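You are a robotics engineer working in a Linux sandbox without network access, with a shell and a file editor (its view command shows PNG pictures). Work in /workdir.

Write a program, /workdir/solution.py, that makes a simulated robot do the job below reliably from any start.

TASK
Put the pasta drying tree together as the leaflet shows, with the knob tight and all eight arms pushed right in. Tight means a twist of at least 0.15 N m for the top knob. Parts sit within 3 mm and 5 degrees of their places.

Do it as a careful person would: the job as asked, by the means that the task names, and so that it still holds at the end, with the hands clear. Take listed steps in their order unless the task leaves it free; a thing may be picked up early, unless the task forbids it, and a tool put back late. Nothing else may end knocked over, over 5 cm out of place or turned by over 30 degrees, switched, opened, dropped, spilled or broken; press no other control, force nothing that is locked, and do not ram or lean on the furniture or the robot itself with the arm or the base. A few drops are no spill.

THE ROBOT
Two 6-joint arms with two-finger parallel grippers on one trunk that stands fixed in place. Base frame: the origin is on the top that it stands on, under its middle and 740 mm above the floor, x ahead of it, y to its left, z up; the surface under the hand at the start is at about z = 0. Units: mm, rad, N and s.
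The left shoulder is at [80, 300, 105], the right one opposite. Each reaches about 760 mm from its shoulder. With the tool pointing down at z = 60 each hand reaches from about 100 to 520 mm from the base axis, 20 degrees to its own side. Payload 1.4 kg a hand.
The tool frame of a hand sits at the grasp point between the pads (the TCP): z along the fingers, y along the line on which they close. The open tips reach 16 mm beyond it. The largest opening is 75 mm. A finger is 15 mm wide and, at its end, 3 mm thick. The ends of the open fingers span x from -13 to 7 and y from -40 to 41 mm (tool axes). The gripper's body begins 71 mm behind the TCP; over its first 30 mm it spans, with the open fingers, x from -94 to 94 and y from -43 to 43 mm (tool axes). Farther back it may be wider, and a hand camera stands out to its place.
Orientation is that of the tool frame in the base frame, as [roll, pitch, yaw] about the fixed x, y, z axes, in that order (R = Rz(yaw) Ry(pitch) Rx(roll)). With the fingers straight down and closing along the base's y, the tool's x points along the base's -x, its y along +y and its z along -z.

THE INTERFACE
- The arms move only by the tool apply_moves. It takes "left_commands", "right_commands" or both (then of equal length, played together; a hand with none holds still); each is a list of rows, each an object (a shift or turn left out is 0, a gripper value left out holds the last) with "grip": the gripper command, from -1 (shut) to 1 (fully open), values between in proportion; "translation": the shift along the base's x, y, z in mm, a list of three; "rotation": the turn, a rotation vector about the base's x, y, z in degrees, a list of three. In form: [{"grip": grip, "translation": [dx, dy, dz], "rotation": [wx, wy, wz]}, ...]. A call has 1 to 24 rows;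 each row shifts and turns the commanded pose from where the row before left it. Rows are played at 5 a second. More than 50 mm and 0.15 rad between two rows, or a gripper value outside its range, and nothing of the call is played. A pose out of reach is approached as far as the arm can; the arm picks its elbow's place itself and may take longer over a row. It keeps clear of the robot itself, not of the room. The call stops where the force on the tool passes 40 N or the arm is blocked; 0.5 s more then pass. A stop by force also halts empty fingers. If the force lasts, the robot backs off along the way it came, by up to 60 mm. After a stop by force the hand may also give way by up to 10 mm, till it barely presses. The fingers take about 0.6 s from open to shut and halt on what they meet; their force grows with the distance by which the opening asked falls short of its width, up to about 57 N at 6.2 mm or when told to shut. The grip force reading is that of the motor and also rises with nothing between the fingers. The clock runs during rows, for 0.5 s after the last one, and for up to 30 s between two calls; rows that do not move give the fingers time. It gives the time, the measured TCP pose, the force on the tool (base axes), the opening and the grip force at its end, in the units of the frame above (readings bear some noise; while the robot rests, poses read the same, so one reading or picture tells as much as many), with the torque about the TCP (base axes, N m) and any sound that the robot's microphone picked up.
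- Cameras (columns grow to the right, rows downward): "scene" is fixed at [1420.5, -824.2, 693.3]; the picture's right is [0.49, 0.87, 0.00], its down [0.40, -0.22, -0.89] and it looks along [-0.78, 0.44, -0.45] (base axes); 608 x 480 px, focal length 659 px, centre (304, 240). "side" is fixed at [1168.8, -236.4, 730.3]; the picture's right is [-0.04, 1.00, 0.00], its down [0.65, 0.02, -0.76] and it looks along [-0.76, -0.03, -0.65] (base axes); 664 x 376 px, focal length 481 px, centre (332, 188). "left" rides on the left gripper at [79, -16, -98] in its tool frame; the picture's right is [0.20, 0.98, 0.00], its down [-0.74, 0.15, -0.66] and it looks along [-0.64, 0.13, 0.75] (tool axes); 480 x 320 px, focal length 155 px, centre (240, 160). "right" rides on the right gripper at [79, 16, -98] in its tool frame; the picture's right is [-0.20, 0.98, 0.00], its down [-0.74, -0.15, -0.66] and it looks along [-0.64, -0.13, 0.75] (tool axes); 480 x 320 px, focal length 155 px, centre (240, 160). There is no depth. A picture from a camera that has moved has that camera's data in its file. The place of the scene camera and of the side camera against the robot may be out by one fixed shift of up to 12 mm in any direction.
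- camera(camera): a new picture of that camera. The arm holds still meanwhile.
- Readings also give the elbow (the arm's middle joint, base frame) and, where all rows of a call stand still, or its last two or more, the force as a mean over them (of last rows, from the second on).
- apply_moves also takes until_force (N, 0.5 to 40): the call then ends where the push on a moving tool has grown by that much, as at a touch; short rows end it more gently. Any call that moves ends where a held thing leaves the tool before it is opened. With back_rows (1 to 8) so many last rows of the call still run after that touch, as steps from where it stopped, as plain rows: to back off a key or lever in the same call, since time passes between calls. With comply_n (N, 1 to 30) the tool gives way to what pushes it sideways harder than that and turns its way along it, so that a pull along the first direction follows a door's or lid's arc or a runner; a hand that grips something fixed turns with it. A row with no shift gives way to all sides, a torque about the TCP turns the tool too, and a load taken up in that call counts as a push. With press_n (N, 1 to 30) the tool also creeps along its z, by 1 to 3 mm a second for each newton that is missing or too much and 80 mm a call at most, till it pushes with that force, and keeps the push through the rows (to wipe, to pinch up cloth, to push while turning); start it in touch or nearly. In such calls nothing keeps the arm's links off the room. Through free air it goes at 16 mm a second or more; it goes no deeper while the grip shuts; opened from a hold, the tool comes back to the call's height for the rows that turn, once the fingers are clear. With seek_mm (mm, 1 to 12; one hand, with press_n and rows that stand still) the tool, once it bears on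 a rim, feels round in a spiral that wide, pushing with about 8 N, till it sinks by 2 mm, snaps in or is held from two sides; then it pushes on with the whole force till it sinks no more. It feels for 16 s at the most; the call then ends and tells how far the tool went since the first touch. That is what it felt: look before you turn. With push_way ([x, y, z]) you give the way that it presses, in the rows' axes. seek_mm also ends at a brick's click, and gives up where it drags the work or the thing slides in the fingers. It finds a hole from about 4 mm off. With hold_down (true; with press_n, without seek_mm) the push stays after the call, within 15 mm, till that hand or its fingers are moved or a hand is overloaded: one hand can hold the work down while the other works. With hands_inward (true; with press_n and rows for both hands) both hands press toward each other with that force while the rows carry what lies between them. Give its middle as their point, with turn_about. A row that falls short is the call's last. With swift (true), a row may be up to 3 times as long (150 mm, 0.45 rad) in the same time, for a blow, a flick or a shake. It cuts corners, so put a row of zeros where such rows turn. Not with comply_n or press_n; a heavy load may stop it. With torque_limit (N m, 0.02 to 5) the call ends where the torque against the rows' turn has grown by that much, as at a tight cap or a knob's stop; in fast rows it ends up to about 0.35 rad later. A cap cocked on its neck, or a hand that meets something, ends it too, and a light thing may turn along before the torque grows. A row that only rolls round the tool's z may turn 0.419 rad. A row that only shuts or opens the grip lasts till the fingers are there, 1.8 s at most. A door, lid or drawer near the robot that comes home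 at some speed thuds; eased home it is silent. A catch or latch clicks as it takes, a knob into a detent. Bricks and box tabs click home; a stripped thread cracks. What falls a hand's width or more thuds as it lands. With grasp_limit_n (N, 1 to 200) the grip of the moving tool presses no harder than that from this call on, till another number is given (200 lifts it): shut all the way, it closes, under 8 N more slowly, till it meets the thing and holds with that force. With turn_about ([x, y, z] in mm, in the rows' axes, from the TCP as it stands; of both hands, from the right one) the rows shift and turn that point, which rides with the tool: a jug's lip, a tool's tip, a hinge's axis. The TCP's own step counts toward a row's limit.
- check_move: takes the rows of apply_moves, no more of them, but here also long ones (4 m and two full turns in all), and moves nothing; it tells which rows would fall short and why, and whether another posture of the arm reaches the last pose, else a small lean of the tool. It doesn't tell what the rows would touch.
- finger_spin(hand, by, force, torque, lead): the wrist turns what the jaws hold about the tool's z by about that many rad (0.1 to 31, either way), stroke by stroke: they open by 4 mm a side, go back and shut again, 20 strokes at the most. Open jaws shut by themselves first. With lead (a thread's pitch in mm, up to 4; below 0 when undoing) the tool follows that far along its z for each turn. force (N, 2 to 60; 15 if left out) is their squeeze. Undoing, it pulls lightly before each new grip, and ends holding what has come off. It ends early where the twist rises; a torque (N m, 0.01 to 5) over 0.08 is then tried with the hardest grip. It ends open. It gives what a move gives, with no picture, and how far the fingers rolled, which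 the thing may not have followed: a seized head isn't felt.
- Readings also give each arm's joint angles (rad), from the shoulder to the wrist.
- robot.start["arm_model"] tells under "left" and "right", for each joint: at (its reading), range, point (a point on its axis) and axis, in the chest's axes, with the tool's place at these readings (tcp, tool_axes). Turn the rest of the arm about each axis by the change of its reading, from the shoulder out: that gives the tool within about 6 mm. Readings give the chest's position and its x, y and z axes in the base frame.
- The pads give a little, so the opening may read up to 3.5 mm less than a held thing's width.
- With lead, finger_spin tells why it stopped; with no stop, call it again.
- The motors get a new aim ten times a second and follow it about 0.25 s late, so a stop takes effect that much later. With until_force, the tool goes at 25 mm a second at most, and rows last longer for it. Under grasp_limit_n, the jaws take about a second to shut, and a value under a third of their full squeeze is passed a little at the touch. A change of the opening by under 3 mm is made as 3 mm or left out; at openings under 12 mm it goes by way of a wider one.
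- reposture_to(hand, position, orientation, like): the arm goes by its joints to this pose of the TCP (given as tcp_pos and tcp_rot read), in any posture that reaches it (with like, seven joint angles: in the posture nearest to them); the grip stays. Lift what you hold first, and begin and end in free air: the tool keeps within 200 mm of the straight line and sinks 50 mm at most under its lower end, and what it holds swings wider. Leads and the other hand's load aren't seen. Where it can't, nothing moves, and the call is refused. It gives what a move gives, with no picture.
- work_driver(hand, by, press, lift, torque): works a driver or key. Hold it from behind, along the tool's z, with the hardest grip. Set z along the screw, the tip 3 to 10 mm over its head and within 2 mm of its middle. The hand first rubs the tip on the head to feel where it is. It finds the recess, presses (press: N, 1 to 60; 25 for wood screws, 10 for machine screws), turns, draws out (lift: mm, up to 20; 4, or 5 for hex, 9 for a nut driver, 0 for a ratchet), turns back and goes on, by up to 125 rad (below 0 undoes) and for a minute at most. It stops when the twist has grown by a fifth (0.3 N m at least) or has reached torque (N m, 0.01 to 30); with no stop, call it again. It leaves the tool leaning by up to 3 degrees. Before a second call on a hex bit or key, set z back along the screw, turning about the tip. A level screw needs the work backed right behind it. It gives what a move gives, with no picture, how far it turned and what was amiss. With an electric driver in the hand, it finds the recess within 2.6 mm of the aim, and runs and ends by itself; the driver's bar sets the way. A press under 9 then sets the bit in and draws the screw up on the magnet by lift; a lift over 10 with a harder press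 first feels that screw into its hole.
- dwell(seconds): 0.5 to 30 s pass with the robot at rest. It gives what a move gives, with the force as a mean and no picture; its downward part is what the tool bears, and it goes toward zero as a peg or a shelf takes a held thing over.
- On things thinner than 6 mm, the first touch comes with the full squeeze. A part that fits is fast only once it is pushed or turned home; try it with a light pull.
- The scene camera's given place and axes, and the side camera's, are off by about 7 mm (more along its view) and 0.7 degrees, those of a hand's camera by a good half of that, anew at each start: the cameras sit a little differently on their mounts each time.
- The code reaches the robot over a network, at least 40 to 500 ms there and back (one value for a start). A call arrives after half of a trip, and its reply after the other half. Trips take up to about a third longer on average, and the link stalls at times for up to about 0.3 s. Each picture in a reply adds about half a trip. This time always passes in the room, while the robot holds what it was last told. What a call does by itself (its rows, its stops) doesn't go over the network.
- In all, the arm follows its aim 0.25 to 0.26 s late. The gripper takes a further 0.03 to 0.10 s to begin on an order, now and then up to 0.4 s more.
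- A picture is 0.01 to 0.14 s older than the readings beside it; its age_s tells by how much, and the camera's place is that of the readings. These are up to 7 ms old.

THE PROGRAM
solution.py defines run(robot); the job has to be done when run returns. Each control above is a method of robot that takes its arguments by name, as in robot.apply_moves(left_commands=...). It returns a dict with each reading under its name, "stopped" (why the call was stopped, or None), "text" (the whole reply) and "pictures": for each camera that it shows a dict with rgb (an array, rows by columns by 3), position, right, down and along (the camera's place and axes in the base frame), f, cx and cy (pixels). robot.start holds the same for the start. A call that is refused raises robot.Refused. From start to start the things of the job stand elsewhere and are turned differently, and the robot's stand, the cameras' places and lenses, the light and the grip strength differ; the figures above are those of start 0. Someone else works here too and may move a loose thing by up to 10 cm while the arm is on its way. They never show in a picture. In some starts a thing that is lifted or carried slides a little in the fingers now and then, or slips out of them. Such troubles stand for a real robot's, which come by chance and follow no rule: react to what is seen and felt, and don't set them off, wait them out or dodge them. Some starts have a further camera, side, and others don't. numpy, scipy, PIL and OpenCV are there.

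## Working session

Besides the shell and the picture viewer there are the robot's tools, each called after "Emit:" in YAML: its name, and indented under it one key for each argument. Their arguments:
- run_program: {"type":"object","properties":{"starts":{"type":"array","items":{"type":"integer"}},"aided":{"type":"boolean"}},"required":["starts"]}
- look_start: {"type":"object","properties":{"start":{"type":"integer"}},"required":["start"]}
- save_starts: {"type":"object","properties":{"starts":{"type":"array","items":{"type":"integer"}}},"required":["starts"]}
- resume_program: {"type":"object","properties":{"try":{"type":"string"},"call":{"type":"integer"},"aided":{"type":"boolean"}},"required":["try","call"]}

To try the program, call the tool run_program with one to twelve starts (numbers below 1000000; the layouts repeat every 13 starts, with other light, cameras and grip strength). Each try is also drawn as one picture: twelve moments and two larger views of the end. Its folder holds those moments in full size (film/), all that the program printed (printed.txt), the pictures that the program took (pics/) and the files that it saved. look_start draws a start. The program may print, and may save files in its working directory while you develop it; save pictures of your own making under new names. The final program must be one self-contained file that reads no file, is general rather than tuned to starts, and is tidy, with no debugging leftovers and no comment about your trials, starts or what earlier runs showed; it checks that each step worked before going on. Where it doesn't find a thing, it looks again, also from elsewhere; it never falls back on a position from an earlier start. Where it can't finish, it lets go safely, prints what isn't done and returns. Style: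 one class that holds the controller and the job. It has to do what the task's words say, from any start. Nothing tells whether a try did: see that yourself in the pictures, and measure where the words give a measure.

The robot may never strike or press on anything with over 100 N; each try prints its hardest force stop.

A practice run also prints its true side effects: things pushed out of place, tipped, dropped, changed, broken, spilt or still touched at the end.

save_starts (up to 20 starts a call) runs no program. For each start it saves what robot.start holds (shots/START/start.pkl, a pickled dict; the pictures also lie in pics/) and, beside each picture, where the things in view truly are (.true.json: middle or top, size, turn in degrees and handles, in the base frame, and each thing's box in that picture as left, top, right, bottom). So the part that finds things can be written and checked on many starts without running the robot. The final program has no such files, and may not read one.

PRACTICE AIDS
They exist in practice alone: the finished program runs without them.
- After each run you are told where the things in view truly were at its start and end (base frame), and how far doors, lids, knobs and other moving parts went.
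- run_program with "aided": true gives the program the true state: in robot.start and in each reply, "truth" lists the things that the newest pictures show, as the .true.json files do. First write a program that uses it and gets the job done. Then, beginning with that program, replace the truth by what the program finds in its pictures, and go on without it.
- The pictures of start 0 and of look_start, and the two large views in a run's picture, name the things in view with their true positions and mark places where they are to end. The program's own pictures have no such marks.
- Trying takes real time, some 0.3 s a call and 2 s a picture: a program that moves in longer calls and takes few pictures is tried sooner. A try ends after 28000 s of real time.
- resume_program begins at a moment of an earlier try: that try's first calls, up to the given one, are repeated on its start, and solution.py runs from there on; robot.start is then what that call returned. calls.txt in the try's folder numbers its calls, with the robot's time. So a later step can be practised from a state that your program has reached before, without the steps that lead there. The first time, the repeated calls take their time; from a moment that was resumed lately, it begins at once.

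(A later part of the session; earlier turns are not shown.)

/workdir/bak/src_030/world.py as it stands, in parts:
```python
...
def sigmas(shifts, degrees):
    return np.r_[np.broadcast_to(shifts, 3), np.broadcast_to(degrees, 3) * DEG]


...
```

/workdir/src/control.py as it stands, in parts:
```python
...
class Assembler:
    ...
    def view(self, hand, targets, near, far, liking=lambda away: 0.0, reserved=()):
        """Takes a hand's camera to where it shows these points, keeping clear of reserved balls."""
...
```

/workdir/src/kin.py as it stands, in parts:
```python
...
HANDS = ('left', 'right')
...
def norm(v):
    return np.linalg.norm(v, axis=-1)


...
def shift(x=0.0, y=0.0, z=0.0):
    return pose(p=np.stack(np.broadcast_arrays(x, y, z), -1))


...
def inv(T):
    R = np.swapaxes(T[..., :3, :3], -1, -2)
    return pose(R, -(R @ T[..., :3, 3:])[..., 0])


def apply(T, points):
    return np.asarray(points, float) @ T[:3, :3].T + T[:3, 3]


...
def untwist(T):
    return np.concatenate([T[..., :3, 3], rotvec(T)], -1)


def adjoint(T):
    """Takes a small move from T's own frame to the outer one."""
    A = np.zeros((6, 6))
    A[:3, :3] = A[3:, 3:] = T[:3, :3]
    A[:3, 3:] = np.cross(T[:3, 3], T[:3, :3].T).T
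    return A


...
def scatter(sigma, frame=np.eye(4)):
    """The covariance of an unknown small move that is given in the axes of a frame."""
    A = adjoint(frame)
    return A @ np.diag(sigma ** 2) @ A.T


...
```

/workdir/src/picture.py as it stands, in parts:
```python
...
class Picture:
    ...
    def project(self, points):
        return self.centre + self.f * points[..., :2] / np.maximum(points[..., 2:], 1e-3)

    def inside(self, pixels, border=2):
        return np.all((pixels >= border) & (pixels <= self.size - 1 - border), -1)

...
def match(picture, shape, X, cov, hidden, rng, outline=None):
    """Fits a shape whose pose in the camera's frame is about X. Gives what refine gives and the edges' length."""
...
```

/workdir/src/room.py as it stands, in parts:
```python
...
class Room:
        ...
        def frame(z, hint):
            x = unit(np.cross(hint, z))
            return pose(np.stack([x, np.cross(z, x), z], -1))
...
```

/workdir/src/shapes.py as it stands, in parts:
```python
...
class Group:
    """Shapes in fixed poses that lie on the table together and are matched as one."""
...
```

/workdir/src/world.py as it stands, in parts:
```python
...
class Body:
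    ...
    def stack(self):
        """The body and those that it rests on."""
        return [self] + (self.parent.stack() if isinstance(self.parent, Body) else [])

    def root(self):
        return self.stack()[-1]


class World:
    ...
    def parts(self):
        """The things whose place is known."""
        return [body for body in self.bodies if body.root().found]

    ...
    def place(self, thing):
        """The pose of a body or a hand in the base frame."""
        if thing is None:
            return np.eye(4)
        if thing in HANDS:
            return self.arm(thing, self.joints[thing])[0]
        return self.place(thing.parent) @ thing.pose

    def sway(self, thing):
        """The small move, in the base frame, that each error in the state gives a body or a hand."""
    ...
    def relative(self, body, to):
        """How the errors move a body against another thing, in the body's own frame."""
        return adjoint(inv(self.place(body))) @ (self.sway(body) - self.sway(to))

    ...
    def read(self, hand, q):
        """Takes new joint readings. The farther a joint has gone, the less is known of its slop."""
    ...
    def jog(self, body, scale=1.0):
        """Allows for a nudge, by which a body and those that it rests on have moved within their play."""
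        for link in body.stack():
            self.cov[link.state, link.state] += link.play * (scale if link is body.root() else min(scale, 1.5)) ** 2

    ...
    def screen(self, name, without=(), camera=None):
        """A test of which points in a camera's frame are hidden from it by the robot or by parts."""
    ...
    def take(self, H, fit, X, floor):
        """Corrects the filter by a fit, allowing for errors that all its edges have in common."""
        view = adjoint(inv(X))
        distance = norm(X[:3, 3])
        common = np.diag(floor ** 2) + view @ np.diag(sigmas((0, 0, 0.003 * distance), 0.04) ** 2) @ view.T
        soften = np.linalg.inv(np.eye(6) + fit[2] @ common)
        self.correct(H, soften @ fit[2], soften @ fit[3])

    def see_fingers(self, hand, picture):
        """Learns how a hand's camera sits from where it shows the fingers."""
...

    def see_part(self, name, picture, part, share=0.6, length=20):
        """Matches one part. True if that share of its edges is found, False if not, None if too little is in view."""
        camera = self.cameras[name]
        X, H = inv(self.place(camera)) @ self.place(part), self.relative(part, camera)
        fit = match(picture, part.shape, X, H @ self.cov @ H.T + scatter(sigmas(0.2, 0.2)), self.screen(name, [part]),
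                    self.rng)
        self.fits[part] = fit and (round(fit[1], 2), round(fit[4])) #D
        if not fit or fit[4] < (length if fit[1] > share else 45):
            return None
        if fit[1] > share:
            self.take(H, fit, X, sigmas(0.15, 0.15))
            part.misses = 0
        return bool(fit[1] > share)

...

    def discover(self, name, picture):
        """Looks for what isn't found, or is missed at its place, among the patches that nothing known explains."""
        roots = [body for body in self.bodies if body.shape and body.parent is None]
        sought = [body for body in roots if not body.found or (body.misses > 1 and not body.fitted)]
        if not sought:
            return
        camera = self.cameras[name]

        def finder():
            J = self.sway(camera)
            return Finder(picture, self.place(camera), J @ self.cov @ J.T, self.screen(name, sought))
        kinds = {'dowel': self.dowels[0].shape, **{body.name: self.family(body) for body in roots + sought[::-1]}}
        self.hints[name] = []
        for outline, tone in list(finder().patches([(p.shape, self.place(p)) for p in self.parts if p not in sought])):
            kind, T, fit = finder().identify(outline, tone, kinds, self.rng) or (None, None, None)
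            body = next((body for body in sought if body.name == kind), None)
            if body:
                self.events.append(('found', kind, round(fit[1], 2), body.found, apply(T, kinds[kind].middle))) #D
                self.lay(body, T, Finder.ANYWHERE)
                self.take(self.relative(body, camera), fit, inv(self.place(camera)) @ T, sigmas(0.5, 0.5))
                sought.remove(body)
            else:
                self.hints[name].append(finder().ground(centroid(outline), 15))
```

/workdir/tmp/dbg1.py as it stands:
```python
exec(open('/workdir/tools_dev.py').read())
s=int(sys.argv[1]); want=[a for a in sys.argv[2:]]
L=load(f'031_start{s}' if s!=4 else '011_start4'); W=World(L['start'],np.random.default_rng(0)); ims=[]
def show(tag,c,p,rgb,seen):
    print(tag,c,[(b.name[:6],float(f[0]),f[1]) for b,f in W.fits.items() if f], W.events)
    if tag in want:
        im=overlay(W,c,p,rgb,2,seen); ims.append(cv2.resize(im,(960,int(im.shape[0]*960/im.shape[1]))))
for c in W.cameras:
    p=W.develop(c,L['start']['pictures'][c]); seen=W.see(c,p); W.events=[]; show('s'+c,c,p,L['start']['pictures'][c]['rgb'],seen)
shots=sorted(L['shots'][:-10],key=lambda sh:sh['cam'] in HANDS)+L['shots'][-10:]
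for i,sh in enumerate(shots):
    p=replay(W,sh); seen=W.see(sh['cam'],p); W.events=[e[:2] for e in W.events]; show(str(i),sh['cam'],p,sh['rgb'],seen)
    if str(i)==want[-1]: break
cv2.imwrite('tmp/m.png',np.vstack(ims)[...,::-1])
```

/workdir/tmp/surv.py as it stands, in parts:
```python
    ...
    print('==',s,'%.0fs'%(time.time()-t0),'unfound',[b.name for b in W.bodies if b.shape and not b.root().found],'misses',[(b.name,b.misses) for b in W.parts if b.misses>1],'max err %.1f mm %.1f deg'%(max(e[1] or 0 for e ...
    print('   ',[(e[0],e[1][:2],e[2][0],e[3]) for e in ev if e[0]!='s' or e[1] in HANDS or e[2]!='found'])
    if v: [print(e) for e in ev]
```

View /workdir/tmp/m.png

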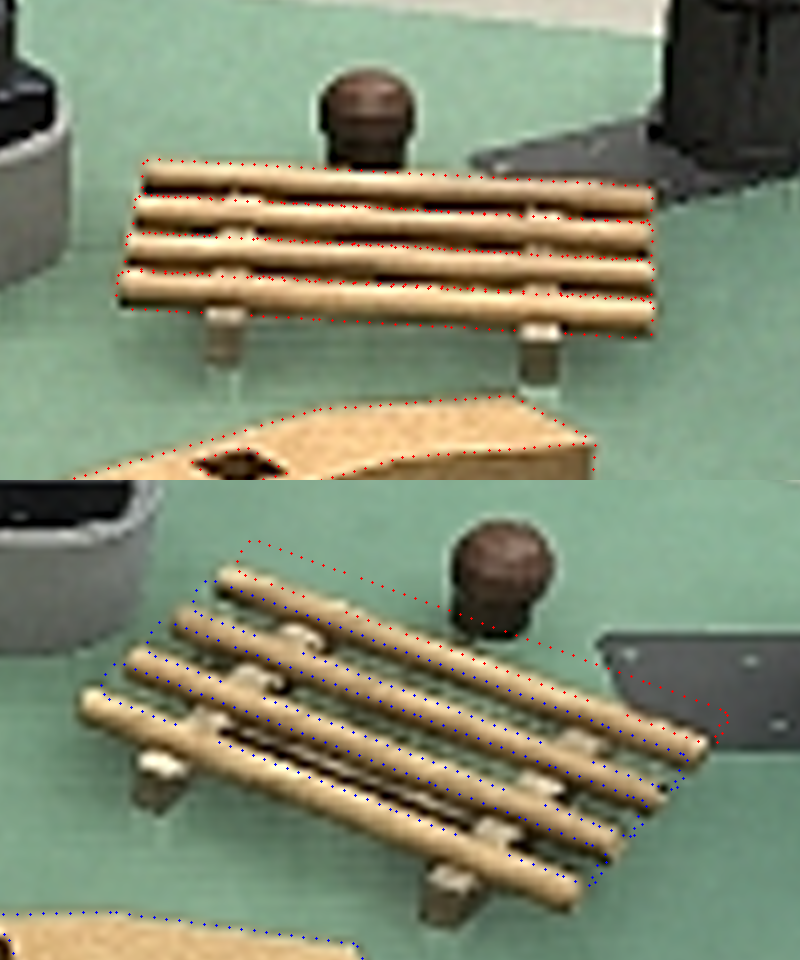

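```bash
cd /workdir
python3 - <<'EOF'
import re
s=open('src/world.py').read()
a=s.index('    def see_part(self')
b=s.index('    def discover(self')
new='''    def together(self, parts):
        """The shape of some parts as they lie, in the first one's frame."""
        back = inv(self.place(parts[0]))
        return Group([(part.shape, back @ self.place(part)) for part in parts]) if parts[1:] else parts[0].shape

    def family(self, root):
        """A body and all that rests on it."""
        return [root] + [body for body in self.bodies if root in body.stack()[1:]]

    def see_parts(self, name, picture, parts, share=0.6, length=20, floor=sigmas(0.15, 0.15)):
        """Matches parts as one, and takes the fit if that share of their edges is found. Gives the share found,
        or None if too little is in view."""
        camera, T = self.cameras[name], self.place(parts[0])
        X = inv(self.place(camera)) @ T
        H = adjoint(inv(T)) @ (np.mean([self.sway(part) for part in parts], 0) - self.sway(camera))
        fit = match(picture, self.together(parts), X, H @ self.cov @ H.T + scatter(sigmas(0.2, 0.2)),
                    self.screen(name, parts), self.rng)
        self.fits[parts[0] if len(parts) < 2 or parts[0].name == 'rack' and floor[0] < 1 else self.cameras[name]] = fit and (round(fit[1], 2), round(fit[4])) #D
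        if not fit or fit[4] < max(length, 45 * (fit[1] <= share)):
            return None
        if fit[1] > share:
            self.take(H, fit, X, floor)
        return fit[1]

    def see(self, name, picture):
        """Corrects the filter by all that a picture shows, the clearest things first. Gives the parts seen."""
        if name in HANDS and self.calibrations[name] < 3 and self.opening[name] > 70:
            self.see_fingers(name, picture)
        camera = self.cameras[name]
        back = inv(self.place(camera))

        def rank(part):
            seen = apply(back @ self.place(part), part.shape.edges[::9, 0])
            shown = (seen[:, 2] > 20) & picture.inside(picture.project(seen))
            return np.sum(shown / np.maximum(norm(seen), 80) ** 2) * (0.1 if part.name == 'dowel' else 1)

        def blur(part):
            H = adjoint(shift(*-part.shape.middle))[:3] @ self.relative(part, camera)
            return picture.f * np.sqrt(np.trace(H @ self.cov @ H.T)) / norm(apply(back @ self.place(part), part.shape.middle))
        self.fits, self.events = {}, [] #D
        ranks = {part: rank(part) for part in self.parts}
        shown = sorted((part for part in ranks if ranks[part] > 0), key=ranks.get, reverse=True)
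        lying = [part for part in shown if part.root().parent is None]
        if lying and min(map(blur, lying)) > 4:
            self.events.append(('unsure', round(min(map(blur, lying)), 1))) #D
            if (self.see_parts(name, picture, lying, 0.5, 150, sigmas(2, 0.5)) or 0) <= 0.5:
                return set()
        racks = list(dict.fromkeys(part.parent for part in lying if part.root().name == 'rack'))
        groups = [self.family(rack) for rack in racks]
        groups = [[part] for part in shown if part.name != 'dowel'] + groups + [[p] for p in shown if p.name == 'dowel']
        shares = {group[0]: self.see_parts(name, picture, group) for group in groups}
        for group in groups:
            part = group[0]
            if shares[part] is not None and shares[part] <= 0.6 and part.parent not in racks:
                cov = self.cov.copy()
                was, first = self.place(part), self.fits[part] #D
                self.jog(part, 4)
                if (self.see_parts(name, picture, group, 0.75, 80) or 0) > 0.75:
                    shares[part] = 1
                    self.events.append(('nudged', part.name, first, self.fits[part], untwist(inv(was) @ self.place(part)) * U)) #D
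                else:
                    self.cov = cov
            if shares[part] is not None:
                part.misses = 0 if shares[part] > 0.6 else part.misses + (shares[part] < 0.45)
        self.discover(name, picture)
        return {part for part in shares if (shares[part] or 0) > 0.6}

'''
s=s[:a]+new+s[b:]
s=s.replace("body.name: self.family(body) for","body.name: self.together(self.family(body)) for")
open('src/world.py','w').write(s)
EOF
sed -i "s/\[(e\[0\],e\[1\]\[:2\],e\[2\]\[0\],e\[3\])/[(e[0],e[1][:2],e[2][0],str(e[3]))/" tmp/surv.py
./py tmp/surv.py 2>&1 | cut -c1-520 | sed 's/np.float64//g'
```

```text
== 0 7s unfound [] misses [] max err 8.9 mm 1.1 deg []
    [('s', 'si', 'u', '11.0'), ('s', 'ri', 'u', '9.4'), (10, 'le', 'u', '8.4')]
== 1 7s unfound [] misses [] max err 8.3 mm 0.7 deg []
    [('s', 'si', 'u', '9.7'), ('s', 'ri', 'u', '12.1'), (2, 'ri', 'f', 'rack'), (6, 'ri', 'f', 'post'), (7, 'ri', 'f', 'rack'), (7, 'ri', 'f', 'upper foot'), (10, 'le', 'u', '8.4')]
== 2 8s unfound [] misses [] max err 6.0 mm 0.6 deg []
    [('s', 'si', 'u', '10.6'), ('s', 'ri', 'u', '12.2'), (10, 'le', 'u', '8.6')]
== 3 6s unfound [] misses [] max err 13.3 mm 0.8 deg [('dowel', (12.1), (0.2)), ('dowel', (12.1), (0.2)), ('dowel', (11.2), (0.2)), ('dowel', (10.9), (0.1)), ('collar', (9.6), (0.0)), ('knob', (13.3), (0.0)), ('upper foot', (10.0), (0.3))]
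    [('s', 'si', 'u', '11.3'), ('s', 'ri', 'u', '12.8'), (0, 'sc', 'f', 'pale hub'), (0, 'sc', 'f', 'rack'), (7, 'ri', 'f', 'knob'), (10, 'le', 'u', '8.8')]
== 4 6s unfound [] misses [] max err 4.5 mm 0.5 deg []
    [('s', 'si', 'u', '9.7'), ('s', 'ri', 'u', '11.5'), ('s', 'le', 'u', '14.2'), (4, 'ri', 'f', 'knob'), (4, 'ri', 'f', 'lower foot')]
== 5 6s unfound [] misses [] max err 13.2 mm 0.5 deg [('dark hub', (9.3), (0.0)), ('dowel', (11.4), (0.1)), ('dowel', (11.5), (0.1)), ('dowel', (11.5), (0.1)), ('dowel', (12.2), (0.2)), ('lower foot', (10.9), (0.5)), ('pale hub', (10.6), (0.2)), ('post', (9.0), (0.2)), ('collar', (10.0), (0.0)), ('knob', (13.2), (0.0))
    [('s', 'si', 'u', '9.6'), ('s', 'ri', 'u', '13.2'), (1, 'si', 'f', 'lower foot'), (1, 'si', 'f', 'collar'), (2, 'ri', 'u', '13.0'), (6, 'ri', 'f', 'post'), (9, 'ri', 'f', 'upper foot'), (10, 'le', 'u', '8.8')]
== 6 6s unfound ['knob'] misses [] max err 6.3 mm 0.4 deg []
    [('s', 'si', 'u', '9.8'), ('s', 'ri', 'u', '13.3'), (7, 'ri', 'f', 'collar'), (7, 'ri', 'f', 'rack'), (7, 'ri', 'f', 'upper foot'), (10, 'le', 'u', '8.9')]
== 7 7s unfound [] misses [] max err 14.3 mm 0.9 deg [('dark hub', (12.5), (0.3)), ('dowel', (13.5), (0.9)), ('dowel', (13.2), (0.9)), ('dowel', (13.8), (0.8)), ('dowel', (12.8), (0.7)), ('dowel', (14.1), (0.2)), ('dowel', (13.9), (0.2)), ('dowel', (13.2), (0.2)), ('dowel', (14.3), (0.2)), ('lower foot', (10.2), (0.6))
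    [('s', 'si', 'u', '11.2'), ('s', 'ri', 'u', '12.7'), ('s', 'ri', 'n', 'rack'), ('s', 'le', 'u', '11.5'), (5, 'ri', 'n', 'rack'), (10, 'le', 'u', '8.4'), (12, 'le', 'n', 'pale hub'), (12, 'le', 'n', 'knob')]
== 8 6s unfound [] misses [] max err 9.1 mm 1.0 deg [('dark hub', (9.1), (0.2))]
    [('s', 'si', 'u', '10.8'), ('s', 'ri', 'u', '11.4'), (1, 'si', 'f', 'upper foot'), (7, 'ri', 'f', 'rack'), (10, 'le', 'u', '8.6')]
== 9 6s unfound [] misses [] max err 4.8 mm 0.4 deg []
    [('s', 'si', 'u', '11.1'), ('s', 'ri', 'u', '11.9'), ('s', 'le', 'u', '14.5'), (7, 'ri', 'f', 'upper foot'), (9, 'ri', 'f', 'lower foot')]
== 10 6s unfound [] misses [] max err 12.3 mm 0.8 deg [('dark hub', (10.3), (0.6)), ('dowel', (12.0), (0.3)), ('dowel', (12.0), (0.3)), ('dowel', (12.2), (0.4)), ('dowel', (12.3), (0.3)), ('post', (9.2), (0.7))]
    [('s', 'si', 'u', '10.4'), ('s', 'ri', 'u', '9.1'), (2, 'ri', 'u', '9.2'), (2, 'ri', 'f', 'post'), (5, 'ri', 'f', 'pale hub'), (7, 'ri', 'f', 'rack'), (7, 'ri', 'f', 'upper foot'), (7, 'ri', 'f', 'collar'), (8, 'ri', 'f', 'lower foot'), (10, 'le', 'u', '8.5')]
== 11 6s unfound [] misses [] max err 5.7 mm 0.6 deg []
    [('s', 'si', 'u', '9.4'), ('s', 'ri', 'u', '11.9'), (6, 'ri', 'f', 'collar'), (10, 'le', 'u', '8.6'), (11, 'le', 'f', 'knob')]
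== 25 6s unfound [] misses [] max err 4.2 mm 0.7 deg []
    [('s', 'si', 'u', '10.2'), ('s', 'ri', 'u', '9.4'), (0, 'sc', 'f', 'knob'), (2, 'ri', 'u', '9.6'), (4, 'ri', 'u', '8.2'), (5, 'ri', 'u', '8.8'), (10, 'le', 'u', '8.3')]
```

```bash
cd /workdir; ./py tmp/dbg1.py 7 sright 5 12 | cut -c1-420; ./py tmp/surv.py -v 7 | grep nudged | sed 's/np.float64//g'
```

```text
sscene scene [] []
sside side [('side', 0.81, 1994), ('lower ', 0.97, 142), ('upper ', 0.88, 372), ('dark h', 0.89, 224), ('knob', 0.96, 51), ('rack', 0.82, 651), ('rack', 0.64, 498), ('dowel', 0.85, 166), ('dowel', 0.71, 164), ('dowel', 0.83, 160), ('dowel', 0.68, 158), ('dowel', 0.65, 124), ('dowel', 0.71, 126), ('dowel', 0.64, 128), ('dowel', 0.69, 123)] []
sright right [('right', 0.84, 1049), ('post', 0.82, 562), ('lower ', 0.97, 196), ('upper ', 0.95, 169), ('rack', 0.92, 108), ('dowel', 0.53, 104), ('dowel', 0.56, 57)] []
sleft left [('upper ', 0.0, 41)] []
0 scene [('post', 0.94, 476), ('lower ', 0.98, 395), ('upper ', 0.99, 376), ('dark h', 0.88, 225), ('pale h', 0.98, 196), ('knob', 0.96, 48), ('collar', 0.9, 81), ('rack', 0.68, 727), ('rack', 0.95, 486), ('dowel', 0.45, 186), ('dowel', 0.39, 183), ('dowel', 0.55, 178), ('dowel', 0.69, 176), ('dowel', 0.88, 124), ('dowel', 0.95, 122), ('dowel', 0.99, 122), ('dowel', 0.99, 122)] []
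1 side [('post', 0.95, 442), ('lower ', 0.97, 403), ('upper ', 0.96, 372), ('dark h', 0.87, 222), ('pale h', 0.97, 201), ('knob', 0.92, 50), ('collar', 0.97, 75), ('rack', 0.61, 663), ('rack', 0.63, 502), ('dowel', 0.53, 168), ('dowel', 0.46, 166), ('dowel', 0.68, 164), ('dowel', 0.43, 162), ('dowel', 0.65, 126), ('dowel', 0.72, 128), ('dowel', 0.61, 126), ('dowel', 0.65, 124)] []
2 right [('dark h', 0.88, 141), ('rack', 0.45, 310), ('dowel', 0.57, 141), ('dowel', 0.49, 146), ('dowel', 0.59, 72)] []
3 left [] []
4 right [('lower ', 0.81, 61), ('dark h', 0.83, 27)] []
5 right [('lower ', 0.91, 221), ('post', 0.88, 94), ('dark h', 0.9, 110), ('rack', 0.92, 394), ('dowel', 0.29, 108), ('dowel', 0.11, 100), ('dowel', 0.25, 105), ('dowel', 0.0, 98)] [('nudged', 'rack')]
6 right [('post', 0.83, 482), ('lower ', 0.97, 419), ('pale h', 0.91, 120), ('rack', 0.84, 573), ('dowel', 0.93, 141), ('dowel', 0.89, 142), ('dowel', 0.85, 141), ('dowel', 0.73, 146)] []
7 right [('upper ', 0.96, 106), ('knob', 0.84, 81), ('collar', 0.88, 132), ('rack', 0.8, 590), ('dowel', 0.83, 147), ('dowel', 0.88, 147), ('dowel', 0.87, 142), ('dowel', 0.67, 148)] []
8 right [('upper ', 0.91, 393), ('post', 0.85, 225), ('pale h', 0.91, 128), ('collar', 0.93, 28), ('rack', 0.89, 391), ('rack', 0.74, 563), ('dowel', 0.93, 110), ('dowel', 0.88, 108), ('dowel', 0.92, 106), ('dowel', 0.84, 164), ('dowel', 0.8, 69), ('dowel', 0.81, 170), ('dowel', 0.62, 153), ('dowel', 0.62, 79)] []
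9 right [('lower ', 0.95, 316), ('post', 0.95, 273), ('upper ', 0.96, 424), ('pale h', 0.94, 220), ('dark h', 0.92, 130), ('rack', 0.75, 599), ('dowel', 0.62, 162), ('dowel', 0.72, 150), ('dowel', 0.85, 144), ('dowel', 0.8, 144)] []
10 left [('left', 0.7, 319), ('upper ', 1.0, 76), ('lower ', 0.91, 112), ('post', 0.93, 52), ('dark h', 0.71, 93), ('rack', 0.73, 23), ('dowel', 0.76, 22)] [('unsure', np.float64(8.4))]
11 left [('upper ', 0.86, 298), ('lower ', 0.87, 370), ('post', 0.94, 288), ('pale h', 0.96, 60), ('knob', 0.88, 56), ('collar', 0.88, 110), ('dark h', 0.89, 105), ('rack', 0.82, 245), ('rack', 0.87, 362), ('dowel', 0.86, 60), ('dowel', 0.91, 57), ('dowel', 0.93, 60), ('dowel', 0.72, 66), ('dowel', 0.92, 94), ('dowel', 0.84, 93), ('dowel', 0.85, 92), ('dowel', 0.9, 88)] []
12 left [('upper ', 0.72, 435), ('pale h', 0.99, 123), ('post', 0.75, 198), ('knob', 0.75, 81), ('lower ', 0.64, 176), ('collar', 0.96, 60), ('rack', 0.84, 708), ('rack', 0.65, 100), ('dowel', 0.82, 176), ('dowel', 0.83, 176), ('dowel', 0.87, 178), ('dowel', 0.8, 182), ('dowel', 0.63, 51), ('dowel', 0.53, 36), ('dowel', 0.26, 26)] [('nudged', 'pale hub'), ('nudged', 'knob')]
('s', 'right', 'nudged', 'rack', ((0.54), 170), ((0.92), 108), array([-14.97,  -0.2 ,   0.2 ,   0.02,  -0.03,   0.76]))
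(5, 'right', 'nudged', 'rack', ((0.35), 401), ((0.92), 394), array([15.14, -0.58, -0.03,  0.01,  0.01, -0.63]))
(12, 'left', 'nudged', 'pale hub', ((0.38), 124), ((0.99), 123), array([-4.46, -1.01,  0.01, -0.03, -0.01,  0.94]))
(12, 'left', 'nudged', 'knob', ((0.07), 80), ((0.75), 81), array([-4.68, -0.64, -0.  ,  0.  ,  0.  ,  0.02]))
```

View /workdir/tmp/m.png

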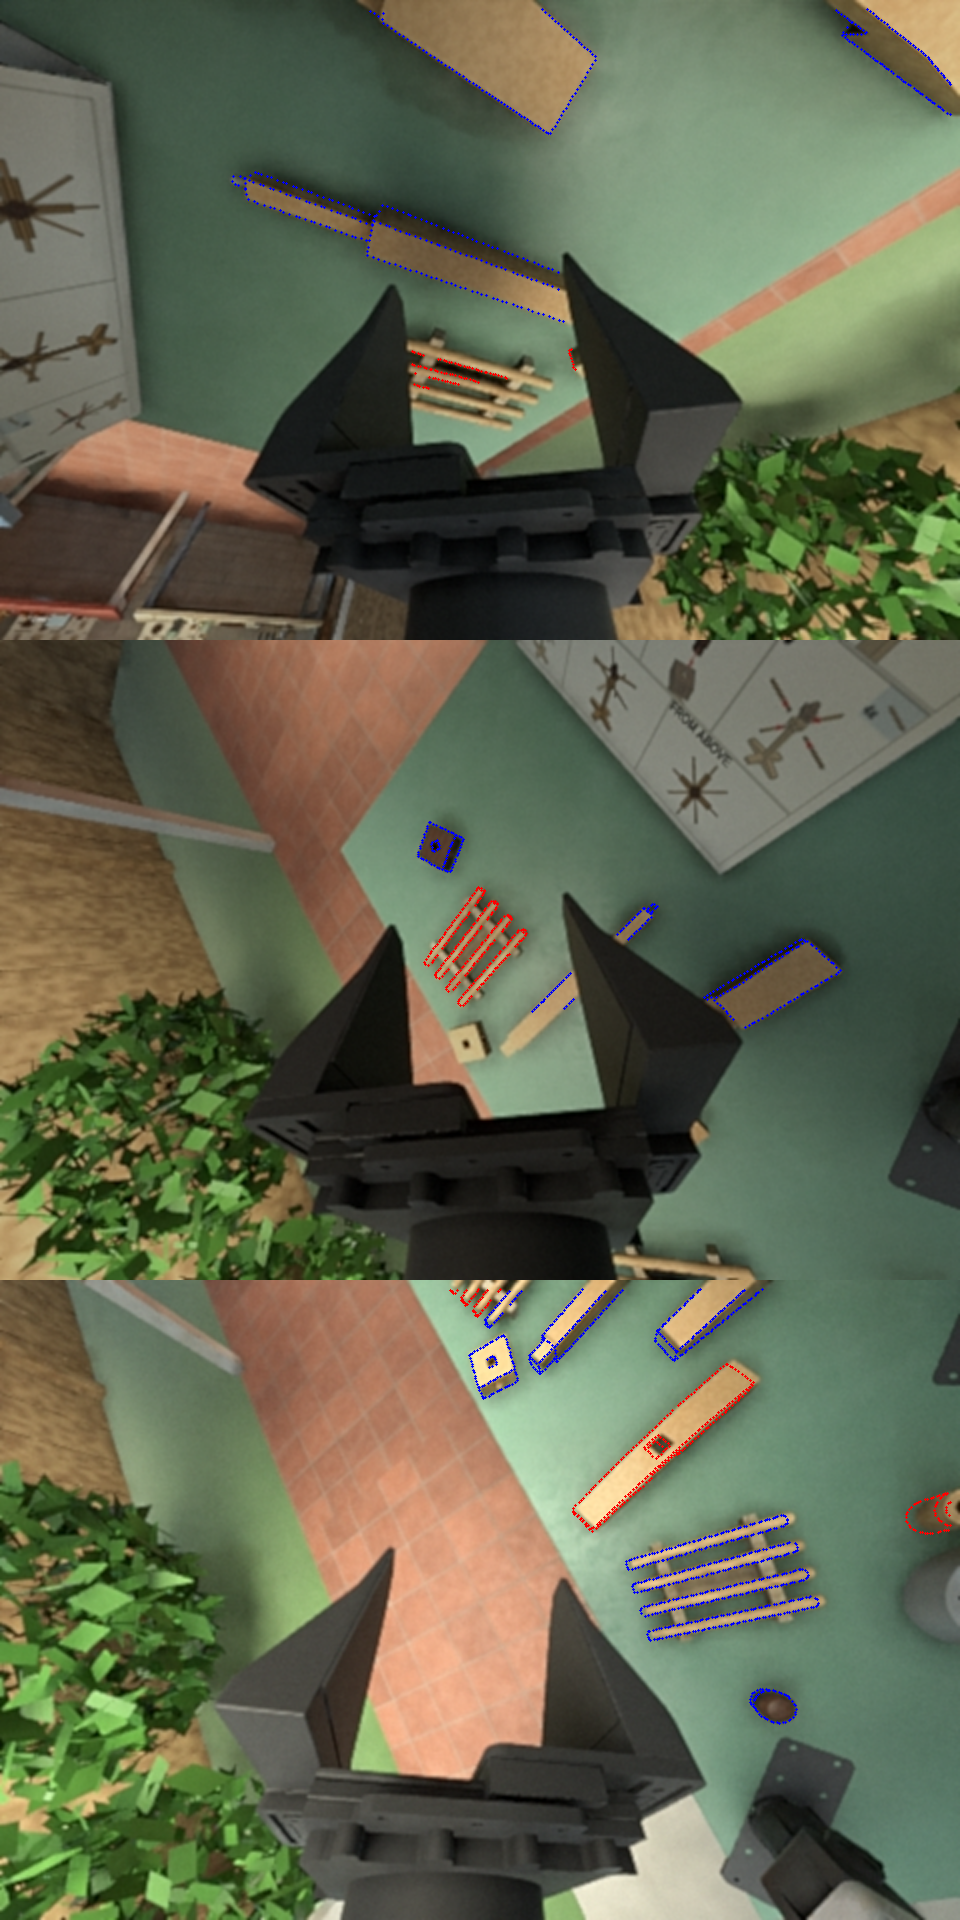

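```bash
cd /workdir; python3 - <<'EOF'
s=open('src/world.py').read()
old=s[s.index("        if lying and min(map(blur, lying)) > 4:"):s.index("        racks = list(dict.fromkeys")]
new='''        unsure = min(map(blur, lying), default=0)
        if unsure > 1.2 and (self.see_parts(name, picture, lying, 0.5, 150, sigmas(2, 0.5)) or 0) <= 0.5 and unsure > 5:
            return set()
        self.unsure = unsure #D
'''
s=s.replace(old,new)
s=s.replace("self.see_parts(name, picture, group, 0.75, 80)","self.see_parts(name, picture, group, 0.75, 50 + 40 * len(group))")
open('src/world.py','w').write(s)
EOF
sed -i 's/print(tag,c,\[/print(tag,c,round(getattr(W,"unsure",0),1),[/' tmp/dbg1.py
./py tmp/dbg1.py 7 12 | cut -c1-200;  ./py tmp/surv.py 2>&1 | cut -c1-120 | sed 's/np.float64//g' | grep '=='; ./py tmp/surv.py -v | grep nudged | sed 's/np.float64//g'
```

```text
sscene scene 0 [] []
sside side 11.2 [('side', 0.81, 1994), ('lower ', 0.97, 142), ('upper ', 0.88, 372), ('dark h', 0.89, 224), ('knob', 0.96, 51), ('rack', 0.82, 651), ('rack', 0.64, 498), ('dowel', 0.85, 166), ('dowel'
sright right 12.7 [('right', 0.84, 1049), ('post', 0.82, 562), ('lower ', 0.97, 196), ('upper ', 0.95, 169), ('rack', 0.92, 108), ('dowel', 0.53, 104), ('dowel', 0.56, 57)] []
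sleft left 12.7 [('upper ', 0.0, 41)] []
0 scene 1.4 [('scene', 0.95, 2994), ('post', 0.93, 476), ('lower ', 0.98, 395), ('upper ', 1.0, 376), ('dark h', 0.88, 225), ('pale h', 0.98, 196), ('knob', 0.96, 48), ('collar', 0.87, 70), ('rack', 0
1 side 0.8 [('post', 0.95, 444), ('lower ', 0.96, 403), ('upper ', 0.96, 372), ('dark h', 0.87, 222), ('pale h', 0.98, 201), ('knob', 0.92, 50), ('collar', 1.0, 75), ('rack', 0.77, 651), ('rack', 0.63
2 right 3.1 [('right', 0.73, 414), ('dark h', 0.9, 141), ('rack', 0.67, 278), ('dowel', 0.63, 153), ('dowel', 1.0, 24), ('dowel', 0.73, 102)] []
3 left 0 [] []
4 right 1.5 [('right', 0.55, 86), ('lower ', 0.81, 59), ('dark h', 0.78, 27)] []
5 right 0.9 [('lower ', 0.88, 222), ('post', 0.88, 94), ('dark h', 0.9, 110), ('rack', 0.91, 401), ('dowel', 0.91, 104), ('dowel', 0.89, 102), ('dowel', 0.9, 100), ('dowel', 0.86, 98)] []
6 right 0.9 [('post', 0.83, 489), ('lower ', 0.97, 420), ('pale h', 0.91, 120), ('rack', 0.8, 571), ('dowel', 0.82, 144), ('dowel', 0.86, 142), ('dowel', 0.8, 144), ('dowel', 0.72, 146)] []
7 right 1.1 [('upper ', 0.96, 106), ('knob', 0.82, 82), ('collar', 0.88, 132), ('rack', 0.8, 585), ('dowel', 0.83, 147), ('dowel', 0.87, 146), ('dowel', 0.87, 144), ('dowel', 0.65, 148)] []
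8 right 0.7 [('upper ', 0.91, 393), ('post', 0.85, 226), ('pale h', 0.9, 128), ('collar', 0.95, 28), ('rack', 0.86, 393), ('rack', 0.72, 571), ('dowel', 0.91, 111), ('dowel', 0.92, 108), ('dowel', 0.8
9 right 0.6 [('lower ', 0.94, 316), ('post', 0.95, 272), ('upper ', 0.96, 424), ('pale h', 0.95, 220), ('dark h', 0.92, 130), ('rack', 0.76, 604), ('dowel', 0.81, 162), ('dowel', 0.82, 150), ('dowel',
10 left 8.4 [('left', 0.69, 327), ('upper ', 1.0, 75), ('lower ', 0.93, 114), ('post', 0.94, 54), ('dark h', 0.67, 93), ('dowel', 0.9, 21)] []
11 left 1.2 [('left', 0.87, 1946), ('upper ', 0.89, 297), ('lower ', 0.88, 372), ('post', 0.93, 288), ('pale h', 0.98, 62), ('knob', 0.87, 57), ('collar', 0.87, 110), ('dark h', 0.87, 106), ('rack', 0
12 left 0.9 [('upper ', 0.73, 435), ('pale h', 0.97, 126), ('post', 0.95, 192), ('knob', 0.76, 80), ('lower ', 0.84, 165), ('collar', 0.96, 58), ('rack', 0.87, 721), ('rack', 0.65, 93), ('dowel', 0.9,
== 0 6s unfound [] misses [] max err 8.9 mm 1.1 deg []
== 1 6s unfound [] misses [] max err 9.0 mm 0.7 deg []
== 2 7s unfound [] misses [] max err 5.9 mm 0.6 deg []
== 3 6s unfound [] misses [] max err 13.5 mm 0.8 deg [('dowel', (12.2), (0.1)), ('dowel', 
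== 4 6s unfound [] misses [] max err 3.8 mm 0.5 deg []
== 5 6s unfound [] misses [] max err 13.3 mm 0.5 deg [('dark hub', (9.1), (0.5)), ('dowel', np.float
== 6 6s unfound ['knob'] misses [] max err 6.4 mm 0.4 deg []
== 7 7s unfound [] misses [] max err 14.1 mm 0.9 deg [('dark hub', (13.2), (0.3)), ('dowel', np.floa
== 8 6s unfound [] misses [] max err 9.0 mm 1.0 deg [('dark hub', (9.0), (0.2))]
== 9 7s unfound [] misses [] max err 4.8 mm 0.4 deg []
== 10 6s unfound [] misses [] max err 11.4 mm 0.9 deg [('dark hub', (9.7), (0.4)), ('dowel', np.floa
== 11 7s unfound [] misses [] max err 5.8 mm 0.6 deg []
== 25 6s unfound [] misses [] max err 4.1 mm 0.7 deg []
```

```bash
cd /workdir; W=210 ./lg 033_start4 | sed 's/\[\[/[/g' | head -50; cat src/x3.py; ls bak old/src; ls runs/016_start4 runs/030_start4
```

```text
[431 #0 t=1025] hold 0.3135214829131165 45.0 [ -0. -1. 0. -0. ]
 [ -0.34 0. 0.94 -3.76]
 [ -0.94 0. -0.34 106.37]
 [ 0. 0. 0. 1. ]] [ 14.91 -13.22 140.46 10.27 -62.43 -44.09]
[439 #1 t=1047] 48.7
[450 #4 t=1071] grip 0 [ 1.51 0.06 -1. 0.03 1.45 0.45] [0.09, 0.01, -0.01] [-0.5, -4.6, 3.7] [-0.09, 0.09, -0.06] [([309.0, -92.0, 310.0], 178.0, 1)] [([307.0, -94.0, 152.0], -4.0, 1)] [([304.0, -95.0, 15
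[453 #5 t=1077] turn 3 [ 0.92 3.42 -2.1 -0.71 1.59 -0.17] [-0.03, -0.01, 0.21] [-0.3, -5.8, 2.0] [-0.02, 0.02, -0.15] [([306.0, -90.0, 310.0], 164.0, 1)] [([305.0, -93.0, 152.0], -4.0, 1)] [([304.0, -95.0, 1
[456 #6 t=1082] turn 6 [ 0.55 3.74 -2.87 -0.43 1.25 -0.38] [0.0, 0.05, 0.18] [0.7, -5.2, 2.7] [-0.07, -0.05, -0.19] [([306.0, -90.0, 310.0], 149.0, 1)] [([305.0, -93.0, 152.0], -4.0, 1)] [([304.0, -95.0, 15.0
[459 #7 t=1087] turn 9 [ 0.56 3.91 -3.1 -1.1 1.37 -0.44] [-0.03, 0.11, 0.24] [0.7, -3.7, 1.8] [-0.04, -0.11, -0.16] [([307.0, -90.0, 310.0], 134.0, 1)] [([305.0, -93.0, 152.0], -4.0, 1)] [([304.0, -95.0, 15
[462 #8 t=1092] turn 12 [ 0.4 4.33 -3.95 -1.63 1.28 -0.4 ] [-0.06, 0.16, 0.23] [1.9, -4.6, 2.3] [-0.1, -0.11, -0.24] [([307.0, -91.0, 309.0], 120.0, 1)] [([306.0, -93.0, 152.0], -5.0, 1)] [([304.0, -95.0, 15
[465 #9 t=1096] turn 15 [ 0.45 5.79 -3.57 -2.31 1.71 -0.55] [-0.17, 0.04, 0.41] [-3.4, 1.2, -0.8] [-0.06, -0.04, -0.29] [([309.0, -92.0, 310.0], 106.0, 1)] [([306.0, -93.0, 152.0], -5.0, 1)] [([304.0, -95.0, 
[468 #10 t=1101] turn 18 [ 0.66 6.92 -3.06 -3.08 1.99 -0.88] [-0.07, 0.09, 0.47] [-3.4, 1.6, -1.1] [0.0, -0.11, -0.39] [([311.0, -93.0, 309.0], 92.0, 1)] [([307.0, -94.0, 152.0], -6.0, 1)] [([304.0, -95.0, 15
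[471 #11 t=1106] turn 21 [ 1.48 7.45 -4.49 -3.25 2.61 -0.99] [0.01, 0.13, 0.49] [-3.3, 1.0, -0.2] [-0.1, -0.14, -0.42] [([311.0, -94.0, 309.0], 77.0, 1)] [([308.0, -95.0, 152.0], -6.0, 1)] [([304.0, -95.0, 15
[474 #12 t=1111] turn 24 [ 2.3 4.85 -5.6 -3.34 3.41 -0.69] [0.14, 0.14, 0.51] [-4.1, 0.0, 0.7] [-0.23, -0.21, -0.46] [([311.0, -94.0, 309.0], 63.0, 1)] [([307.0, -95.0, 152.0], -6.0, 1)] [([304.0, -95.0, 15
[477 #13 t=1115] open 24 [-2.85 -0.55 -3.85 -0.91 1.72 1.03] [0.03, -0.05, 0.04] [-5.5, 1.7, -3.9] [-0.03, 0.01, -0.1] [([310.0, -94.0, 309.0], 63.0, 1)] [([307.0, -94.0, 152.0], -6.0, 1)] [([304.0, -95.0, 15
[482 #14 t=1127] grip 0 [-6.17 2. -3.88 0.49 0.89 -1.22] [-0.08, 0.0, 0.01] [1.3, 4.5, 0.5] [-0.01, -0.06, -0.01] [([306.0, -92.0, 309.0], 64.0, 1)] [([305.0, -93.0, 152.0], -5.0, 1)] [([304.0, -95.0, 15.0
[485 #15 t=1134] turn 3 [-7.4 4.02 -1.76 -1.18 0.1 -2.12] [-0.06, -0.02, 0.43] [-0.2, -5.4, 3.7] [0.01, -0.01, -0.33] [([307.0, -90.0, 309.0], 51.0, 1)] [([306.0, -93.0, 152.0], -6.0, 1)] [([304.0, -95.0, 1
[488 #16 t=1139] turn 6 [-7.82 5.17 -2.45 -1.79 -0.23 -2.38] [-0.14, 0.07, 0.5] [0.2, -5.6, 3.7] [0.01, -0.09, -0.44] [([308.0, -90.0, 309.0], 37.0, 1)] [([306.0, -93.0, 152.0], -6.0, 1)] [([304.0, -95.0, 15.0
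[491 #17 t=1144] turn 9 [-7.79 6.4 -2.95 -2.47 -0.12 -2.3 ] [-0.17, 0.2, 0.54] [1.2, -4.4, 2.6] [0.02, -0.11, -0.45] [([309.0, -90.0, 309.0], 24.0, 1)] [([307.0, -93.0, 152.0], -7.0, 1)] [([304.0, -95.0, 15.0
[494 #18 t=1148] turn 12 [-8.09 6.46 -4.12 -2.05 -0.35 -1.01] [-0.06, 0.2, 0.42] [0.8, -4.3, 3.3] [-0.03, -0.11, -0.36] [([309.0, -90.0, 309.0], 20.0, 1)] [([307.0, -93.0, 152.0], -7.0, 1)] [([304.0, -95.0, 15
[497 #19 t=1153] turn 15 [-7.12 8.24 -5.13 -3.53 0.17 -0.88] [-0.17, 0.13, 0.67] [-3.8, 1.4, -0.3] [-0.03, -0.1, -0.49] [([312.0, -92.0, 309.0], 17.0, 2)] [([308.0, -94.0, 153.0], -7.0, 2)] [([304.0, -96.0, 1
[500 #20 t=1158] turn 18 [-6.98 7.09 -5.15 -3.07 0.71 0.4 ] [-0.13, 0.1, 0.41] [-2.9, 2.3, 0.0] [-0.11, -0.16, -0.37] [([311.0, -93.0, 309.0], 16.0, 1)] [([308.0, -94.0, 152.0], -7.0, 1)] [([305.0, -96.0, 15
[503 #21 t=1163] turn 21 [-6.45 8.22 -6.76 -3.75 1.85 0.17] [-0.01, 0.15, 0.68] [-3.4, 0.8, -0.4] [-0.07, -0.16, -0.49] [([313.0, -95.0, 309.0], 12.0, 1)] [([309.0, -95.0, 153.0], -8.0, 2)] [([305.0, -96.0, 
[506 #22 t=1168] turn 24 [-5.81 5.38 -6.36 -2.86 2.69 1.63] [0.0, 0.06, 0.53] [-4.9, 0.1, 0.5] [-0.18, -0.2, -0.45] [([311.0, -94.0, 309.0], 12.0, 1)] [([308.0, -95.0, 152.0], -7.0, 1)] [([305.0, -96.0, 15.0
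[509 #23 t=1172] open 24 [-5.39 0.77 -5.03 -1.13 1.92 1.56] [0.0, -0.05, 0.07] [-4.4, 1.5, -3.2] [-0.02, -0.01, -0.07] [([310.0, -94.0, 309.0], 12.0, 1)] [([308.0, -95.0, 152.0], -7.0, 1)] [([305.0, -96.0, 1
 | 513 apply_moves None ['left hand out of reach, approached as far as the arm can: row 11 (row 11: joint 4 at its end (1 is at the shoulder); short by 3.0 mm and 0.017 rad)']
 d.slide(hand, W.place(hand) @ shift(z=-58))
 q0 = dict(self.world.joints); super().play(commands, **kw)
 raise Failure(f"a move was cut short ({reply['stopped']})")
<run_path>.Failure: a move was cut short (None)

[513 #23 t=1184] END wall 362 robot 360 cpu 3

def run(robot):
    d = Dev(robot); np.set_printoptions(formatter={'float':lambda x:'%5.2f'%x})
    try:
        for h in HANDS: d.rise(h)
        W = d.world; H = 'right'; P = np.array([10, 5, 85, 60, 10, 10]) * DEG
        def go(q, pace=42): d.follow(H, np.array([d.posture(H), q]), pace)
        def measure(tag):
            go(P); ways = np.array([1, 1, -1, 1, -1, 1]); ends = []
            for k in (1, -1):
                d.play({H: P + k * ways * DEG * np.array([-3.5, -3.5, -3.5, -2, -1, 0, 0, 0, 0])[:, None]}); ends.append(W.joints[H])
            q = np.mean(ends, 0)
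            d.say(tag, 'half', (ends[1] - ends[0]) / 2 / DEG * ways, 'centre', (P - q) / DEG, 'cart', (fk(H, P) - fk(H, q))[:3, 3], rotvec(fk(H, P) @ inv(fk(H, q))) / DEG)
        measure('first'); print(d.reply['text']); measure('again')
        for k in range(3): d.grip(H, 0, 40); d.grip(H, 75)
        measure('grips')
        for k in range(4): d.snap(H); d.play({H: P + DEG * np.array([3, 3, 3])[:, None]}); d.snap(H); d.play({H: P + DEG * np.array([0, 0, 0])[:, None]})
        measure('pictures')
        for k in range(3): go(np.array([40, -10, 80, 60, 50, -80]) * DEG); go(np.array([-20, 10, 70, 60, -50, 80]) * DEG)
        measure('travel')
        for k in range(2): go(np.array([10, 40, 35, 50, 0, 0]) * DEG); go(np.array([10, -35, 115, 60, 0, 0]) * DEG)
        measure('reach')
        for k in range(2): go(np.array([10, 0, 80, 70, 80, 0]) * DEG); go(np.array([10, 0, 80, 70, -80, 0]) * DEG)
        measure('yaw')
        r = d.call('apply_moves', right_commands=[{'translation': [0, 0, 4]}] * 10, until_force=0.5); print(r['text'])
        if r['stopped']: d.aim[H] = read_pose(r, H)
        else: d.aim[H] = moved(d.aim[H], 40 * EZ)
        measure('resync')
        q = P
        for k in range(8):
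            q = q + np.array([1, 1, -1, 1, 1, 1]) * DEG * 0.3 * (4 if k == 0 else 1) * 1; d.play({H: np.array([q, q, q])}); d.say('step', (q - W.joints[H]) / DEG)
        d.call('dwell', seconds=3); d.say('dwell', (q - W.joints[H]) / DEG)
    except Exception:
        print(traceback.format_exc())
    finally:
        d.save()
bak:
src_030
src_033

old/src:
dev.py
e1.py
e2.py
e3.py
e4.py
kin.py
shapes.py
runs/016_start4:
calls.txt
ck_screwed.pkl
film.png
log.pkl
log.txt
printed.txt
solution.py

runs/030_start4:
calls.txt
ck_plant0.pkl
ck_plant1.pkl
ck_plant2.pkl
ck_plant3.pkl
ck_plant4.pkl
ck_planted1.pkl
ck_planted2.pkl
ck_planted3.pkl
ck_planted4.pkl
ck_planted5.pkl
film.png
log.pkl
log.txt
printed.txt
solution.py
```

```bash
cd /workdir; W=175 ./lg 030_start4 | sed 's/dowel \[.*//; s/\[ /[/g; s/ \]/]/g; s/ #[0-9]* t=/ /' | grep -v 'CHECK\|hover\|at grasp\|lifted' | sed -n '1,42p'
```

```text
[431 1026] FETCH dowel direct 7.3 left detour inf None
[431 1026] PICK left [0. 3.94 -24.31 76.59 76.59 -64.26] [-41.96 24.44 101.14 61.3 7.27 -46.36]
[439 1044] PLANT left pale hub [0.06 1. -0.] [-66.53 -12.32 150.37 -48.74 -53.38 -89.88] cam [-14.03 103.93 1.24] closing z -1.00
[442 1056] observer True [-167.59 140.15 -41.22]
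[443 1056] look left [1, 1] [0.25 0.9 -31.76] [-0.61 -0.09] lean [0.04 -0.02 0.07] 
[444 1056] look right [1, 1] [0.08 -0.14 -31.62] [-0.46 1.16] lean [0.04 0.1 0.05] TRUE depth -30.2 
[447 1070] settled [0.43 -0.33 -6.34]
[448 1070] look left [1, 1] [-0.16 0.46 -5.69] [0.23 -0.27] lean [0.01 0.02 0.04] 
[449 1070] look right [1, 1] [-0.16 0.31 -5.74] [0.23 -0.05] lean [0.01 0.02 0.03] TRUE depth -4.3 
[451 1082] settled [-2.29 -0.29 -10.04]
[452 1082] look left [1, 1] [-2.69 -0.24 -9.41] [0.08 0.14] lean [-0.01 -0.01 0.07] 
[453 1082] look right [1, 1] [-2.68 -0.3 -9.44] [0.07 0.27] lean [-0. -0.02 0.07] TRUE depth -7.3 
[455 1094] settled [-0.21 -0.28 -6.66]
[456 1094] look left [1, 1] [0.05 -0.2 -6.39] [-0.04 0.03] lean [-0.04 -0.06 0.08] 
[457 1094] look right [1, 1] [0.06 -0.24 -6.42] [-0.04 0.1] lean [-0.04 -0.06 0.09] TRUE depth -4.3 
[459 1102] pushed [2.28 -0.72 5.51] miss [0.42 -1.64 0.59 0.09 -0.2 -0.02] [0.7, 0.0, 0.7]
[460 1102] look left [1, 1] [2.39 2.69 -0.67] [-2.37 -0.45] lean [0.78 -3.05 7.12] 
[461 1102] look right [1, 1] [2.36 0.98 -0.53] [-2.24 -0.66] lean [0.75 -1.23 6.67] TRUE depth 0.7 
[463 1110] pushed [0.1 -0.48 4.74] miss [-0.84 0.81 0.56 0.16 0.21 -0.28] [-0.1, -0.3, -0.5]
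[464 1110] look left [1, 1] [-0.19 0.34 11.4] [1.33 -0.13] lean [0.13 -2.16 0.55] 
[465 1110] look right [1, 1] [-0.12 0.25 11.42] [1.35 -0.12] lean [0.1 -2.83 0.23] TRUE depth 11.8 
[467 1118] pushed [0.51 0.17 17.45] miss [0.08 -0.34 -0.23 0.09 -0.06 -0.15] [-0.3, 0.8, 0.1]
[468 1118] look left [1, 1] [0.14 0.68 15.71] [-0.76 0.67] lean [0.46 -4.03 2.46] 
[469 1118] look right [1, 1] [0.18 0.37 15.78] [-0.72 0.14] lean [0.44 -3.94 2.13] TRUE depth 16.9 
[471 1126] pushed [1.45 -0.8 21.11] miss [-0.75 -1.61 0.48 0. -0.19 0.15] [-0.4, 0.3, 0.2]
[472 1126] look left [1, 1] [1.18 2.39 15.81] [-1.81 0.5] lean [1.16 -7.26 7.95] 
[473 1126] look right [1, 1] [1.13 1.19 15.83] [-1.73 0.31] lean [1.19 -6.15 8.1] TRUE depth 16.9 
[475 1134] pushed [0.89 -1.79 18.67] miss [-2.24 -0.7 0.86 0.1 -0.53 -0.19] [-0.5, 0.7, 1.2]
[476 1134] look left [1, 1] [-0.08 -0.2 15.74] [-0.6 1.14] lean [1.45 -8.45 10.9] 
[477 1134] look right [1, 1] [0. -0.06 15.84] [-0.54 0.87] lean [1.46 -9.12 10.31] TRUE depth 16.8 
[479 1142] pushed [0.14 -0.48 16.39] miss [-2.07 -0.16 -0.54 0.09 -0.63 0.01] [-0.9, 1.7, 0.1]
[480 1142] look left [1, 1] [0.05 0.24 15.71] [-0.47 0.6] lean [1.7 -9.73 11.55] 
[481 1142] look right [1, 1] [0.09 0.08 15.82] [-0.42 0.57] lean [1.73 -9.9 11.15] TRUE depth 16.8 
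[483 1150] pushed [0.31 -0.44 17.99] miss [0.23 -0.02 0.6 0.16 0.11 -0.26] [-0.1, 1.3, 0.5]
[484 1150] look left [1, 1] [0.17 0.52 15.82] [-0.5 0.52] lean [1.88 -11.31 13.47] 
[485 1150] look right [1, 1] [0.21 0.14 15.86] [-0.46 0.64] lean [1.89 -11.49 13.16] TRUE depth 16.8 
[487 1158] pushed [-0.07 2.26 17.22] miss [0.7 0.16 -1.96 -0.04 0.2 -0.09] [-0.4, 0.5, -0.2]
[488 1158] look left [1, 1] [0.18 1.6 15.65] [-0.15 0.54] lean [1.97 -11.41 15.22] 
[489 1158] look right [1, 1] [0.24 0.95 15.8] [-0.05 0.17] lean [1.93 -10.88 14.99] TRUE depth 17.7 
[491 1166] pushed [0.38 -2.15 16.23] miss [-0.84 -0.51 1.51 -0.22 -0.5 0.08] [0.2, 1.3, 0.6]
[492 1166] look left [1, 1] [-0.01 0.13 15.86] [-0.12 0.16] lean [2.04 -13.04 16.13] 
[493 1166] look right [1, 1] [-0. -0.02 15.89] [-0.12 0.2] lean [2.05 -13.13 16.02] TRUE depth 16.7 
```

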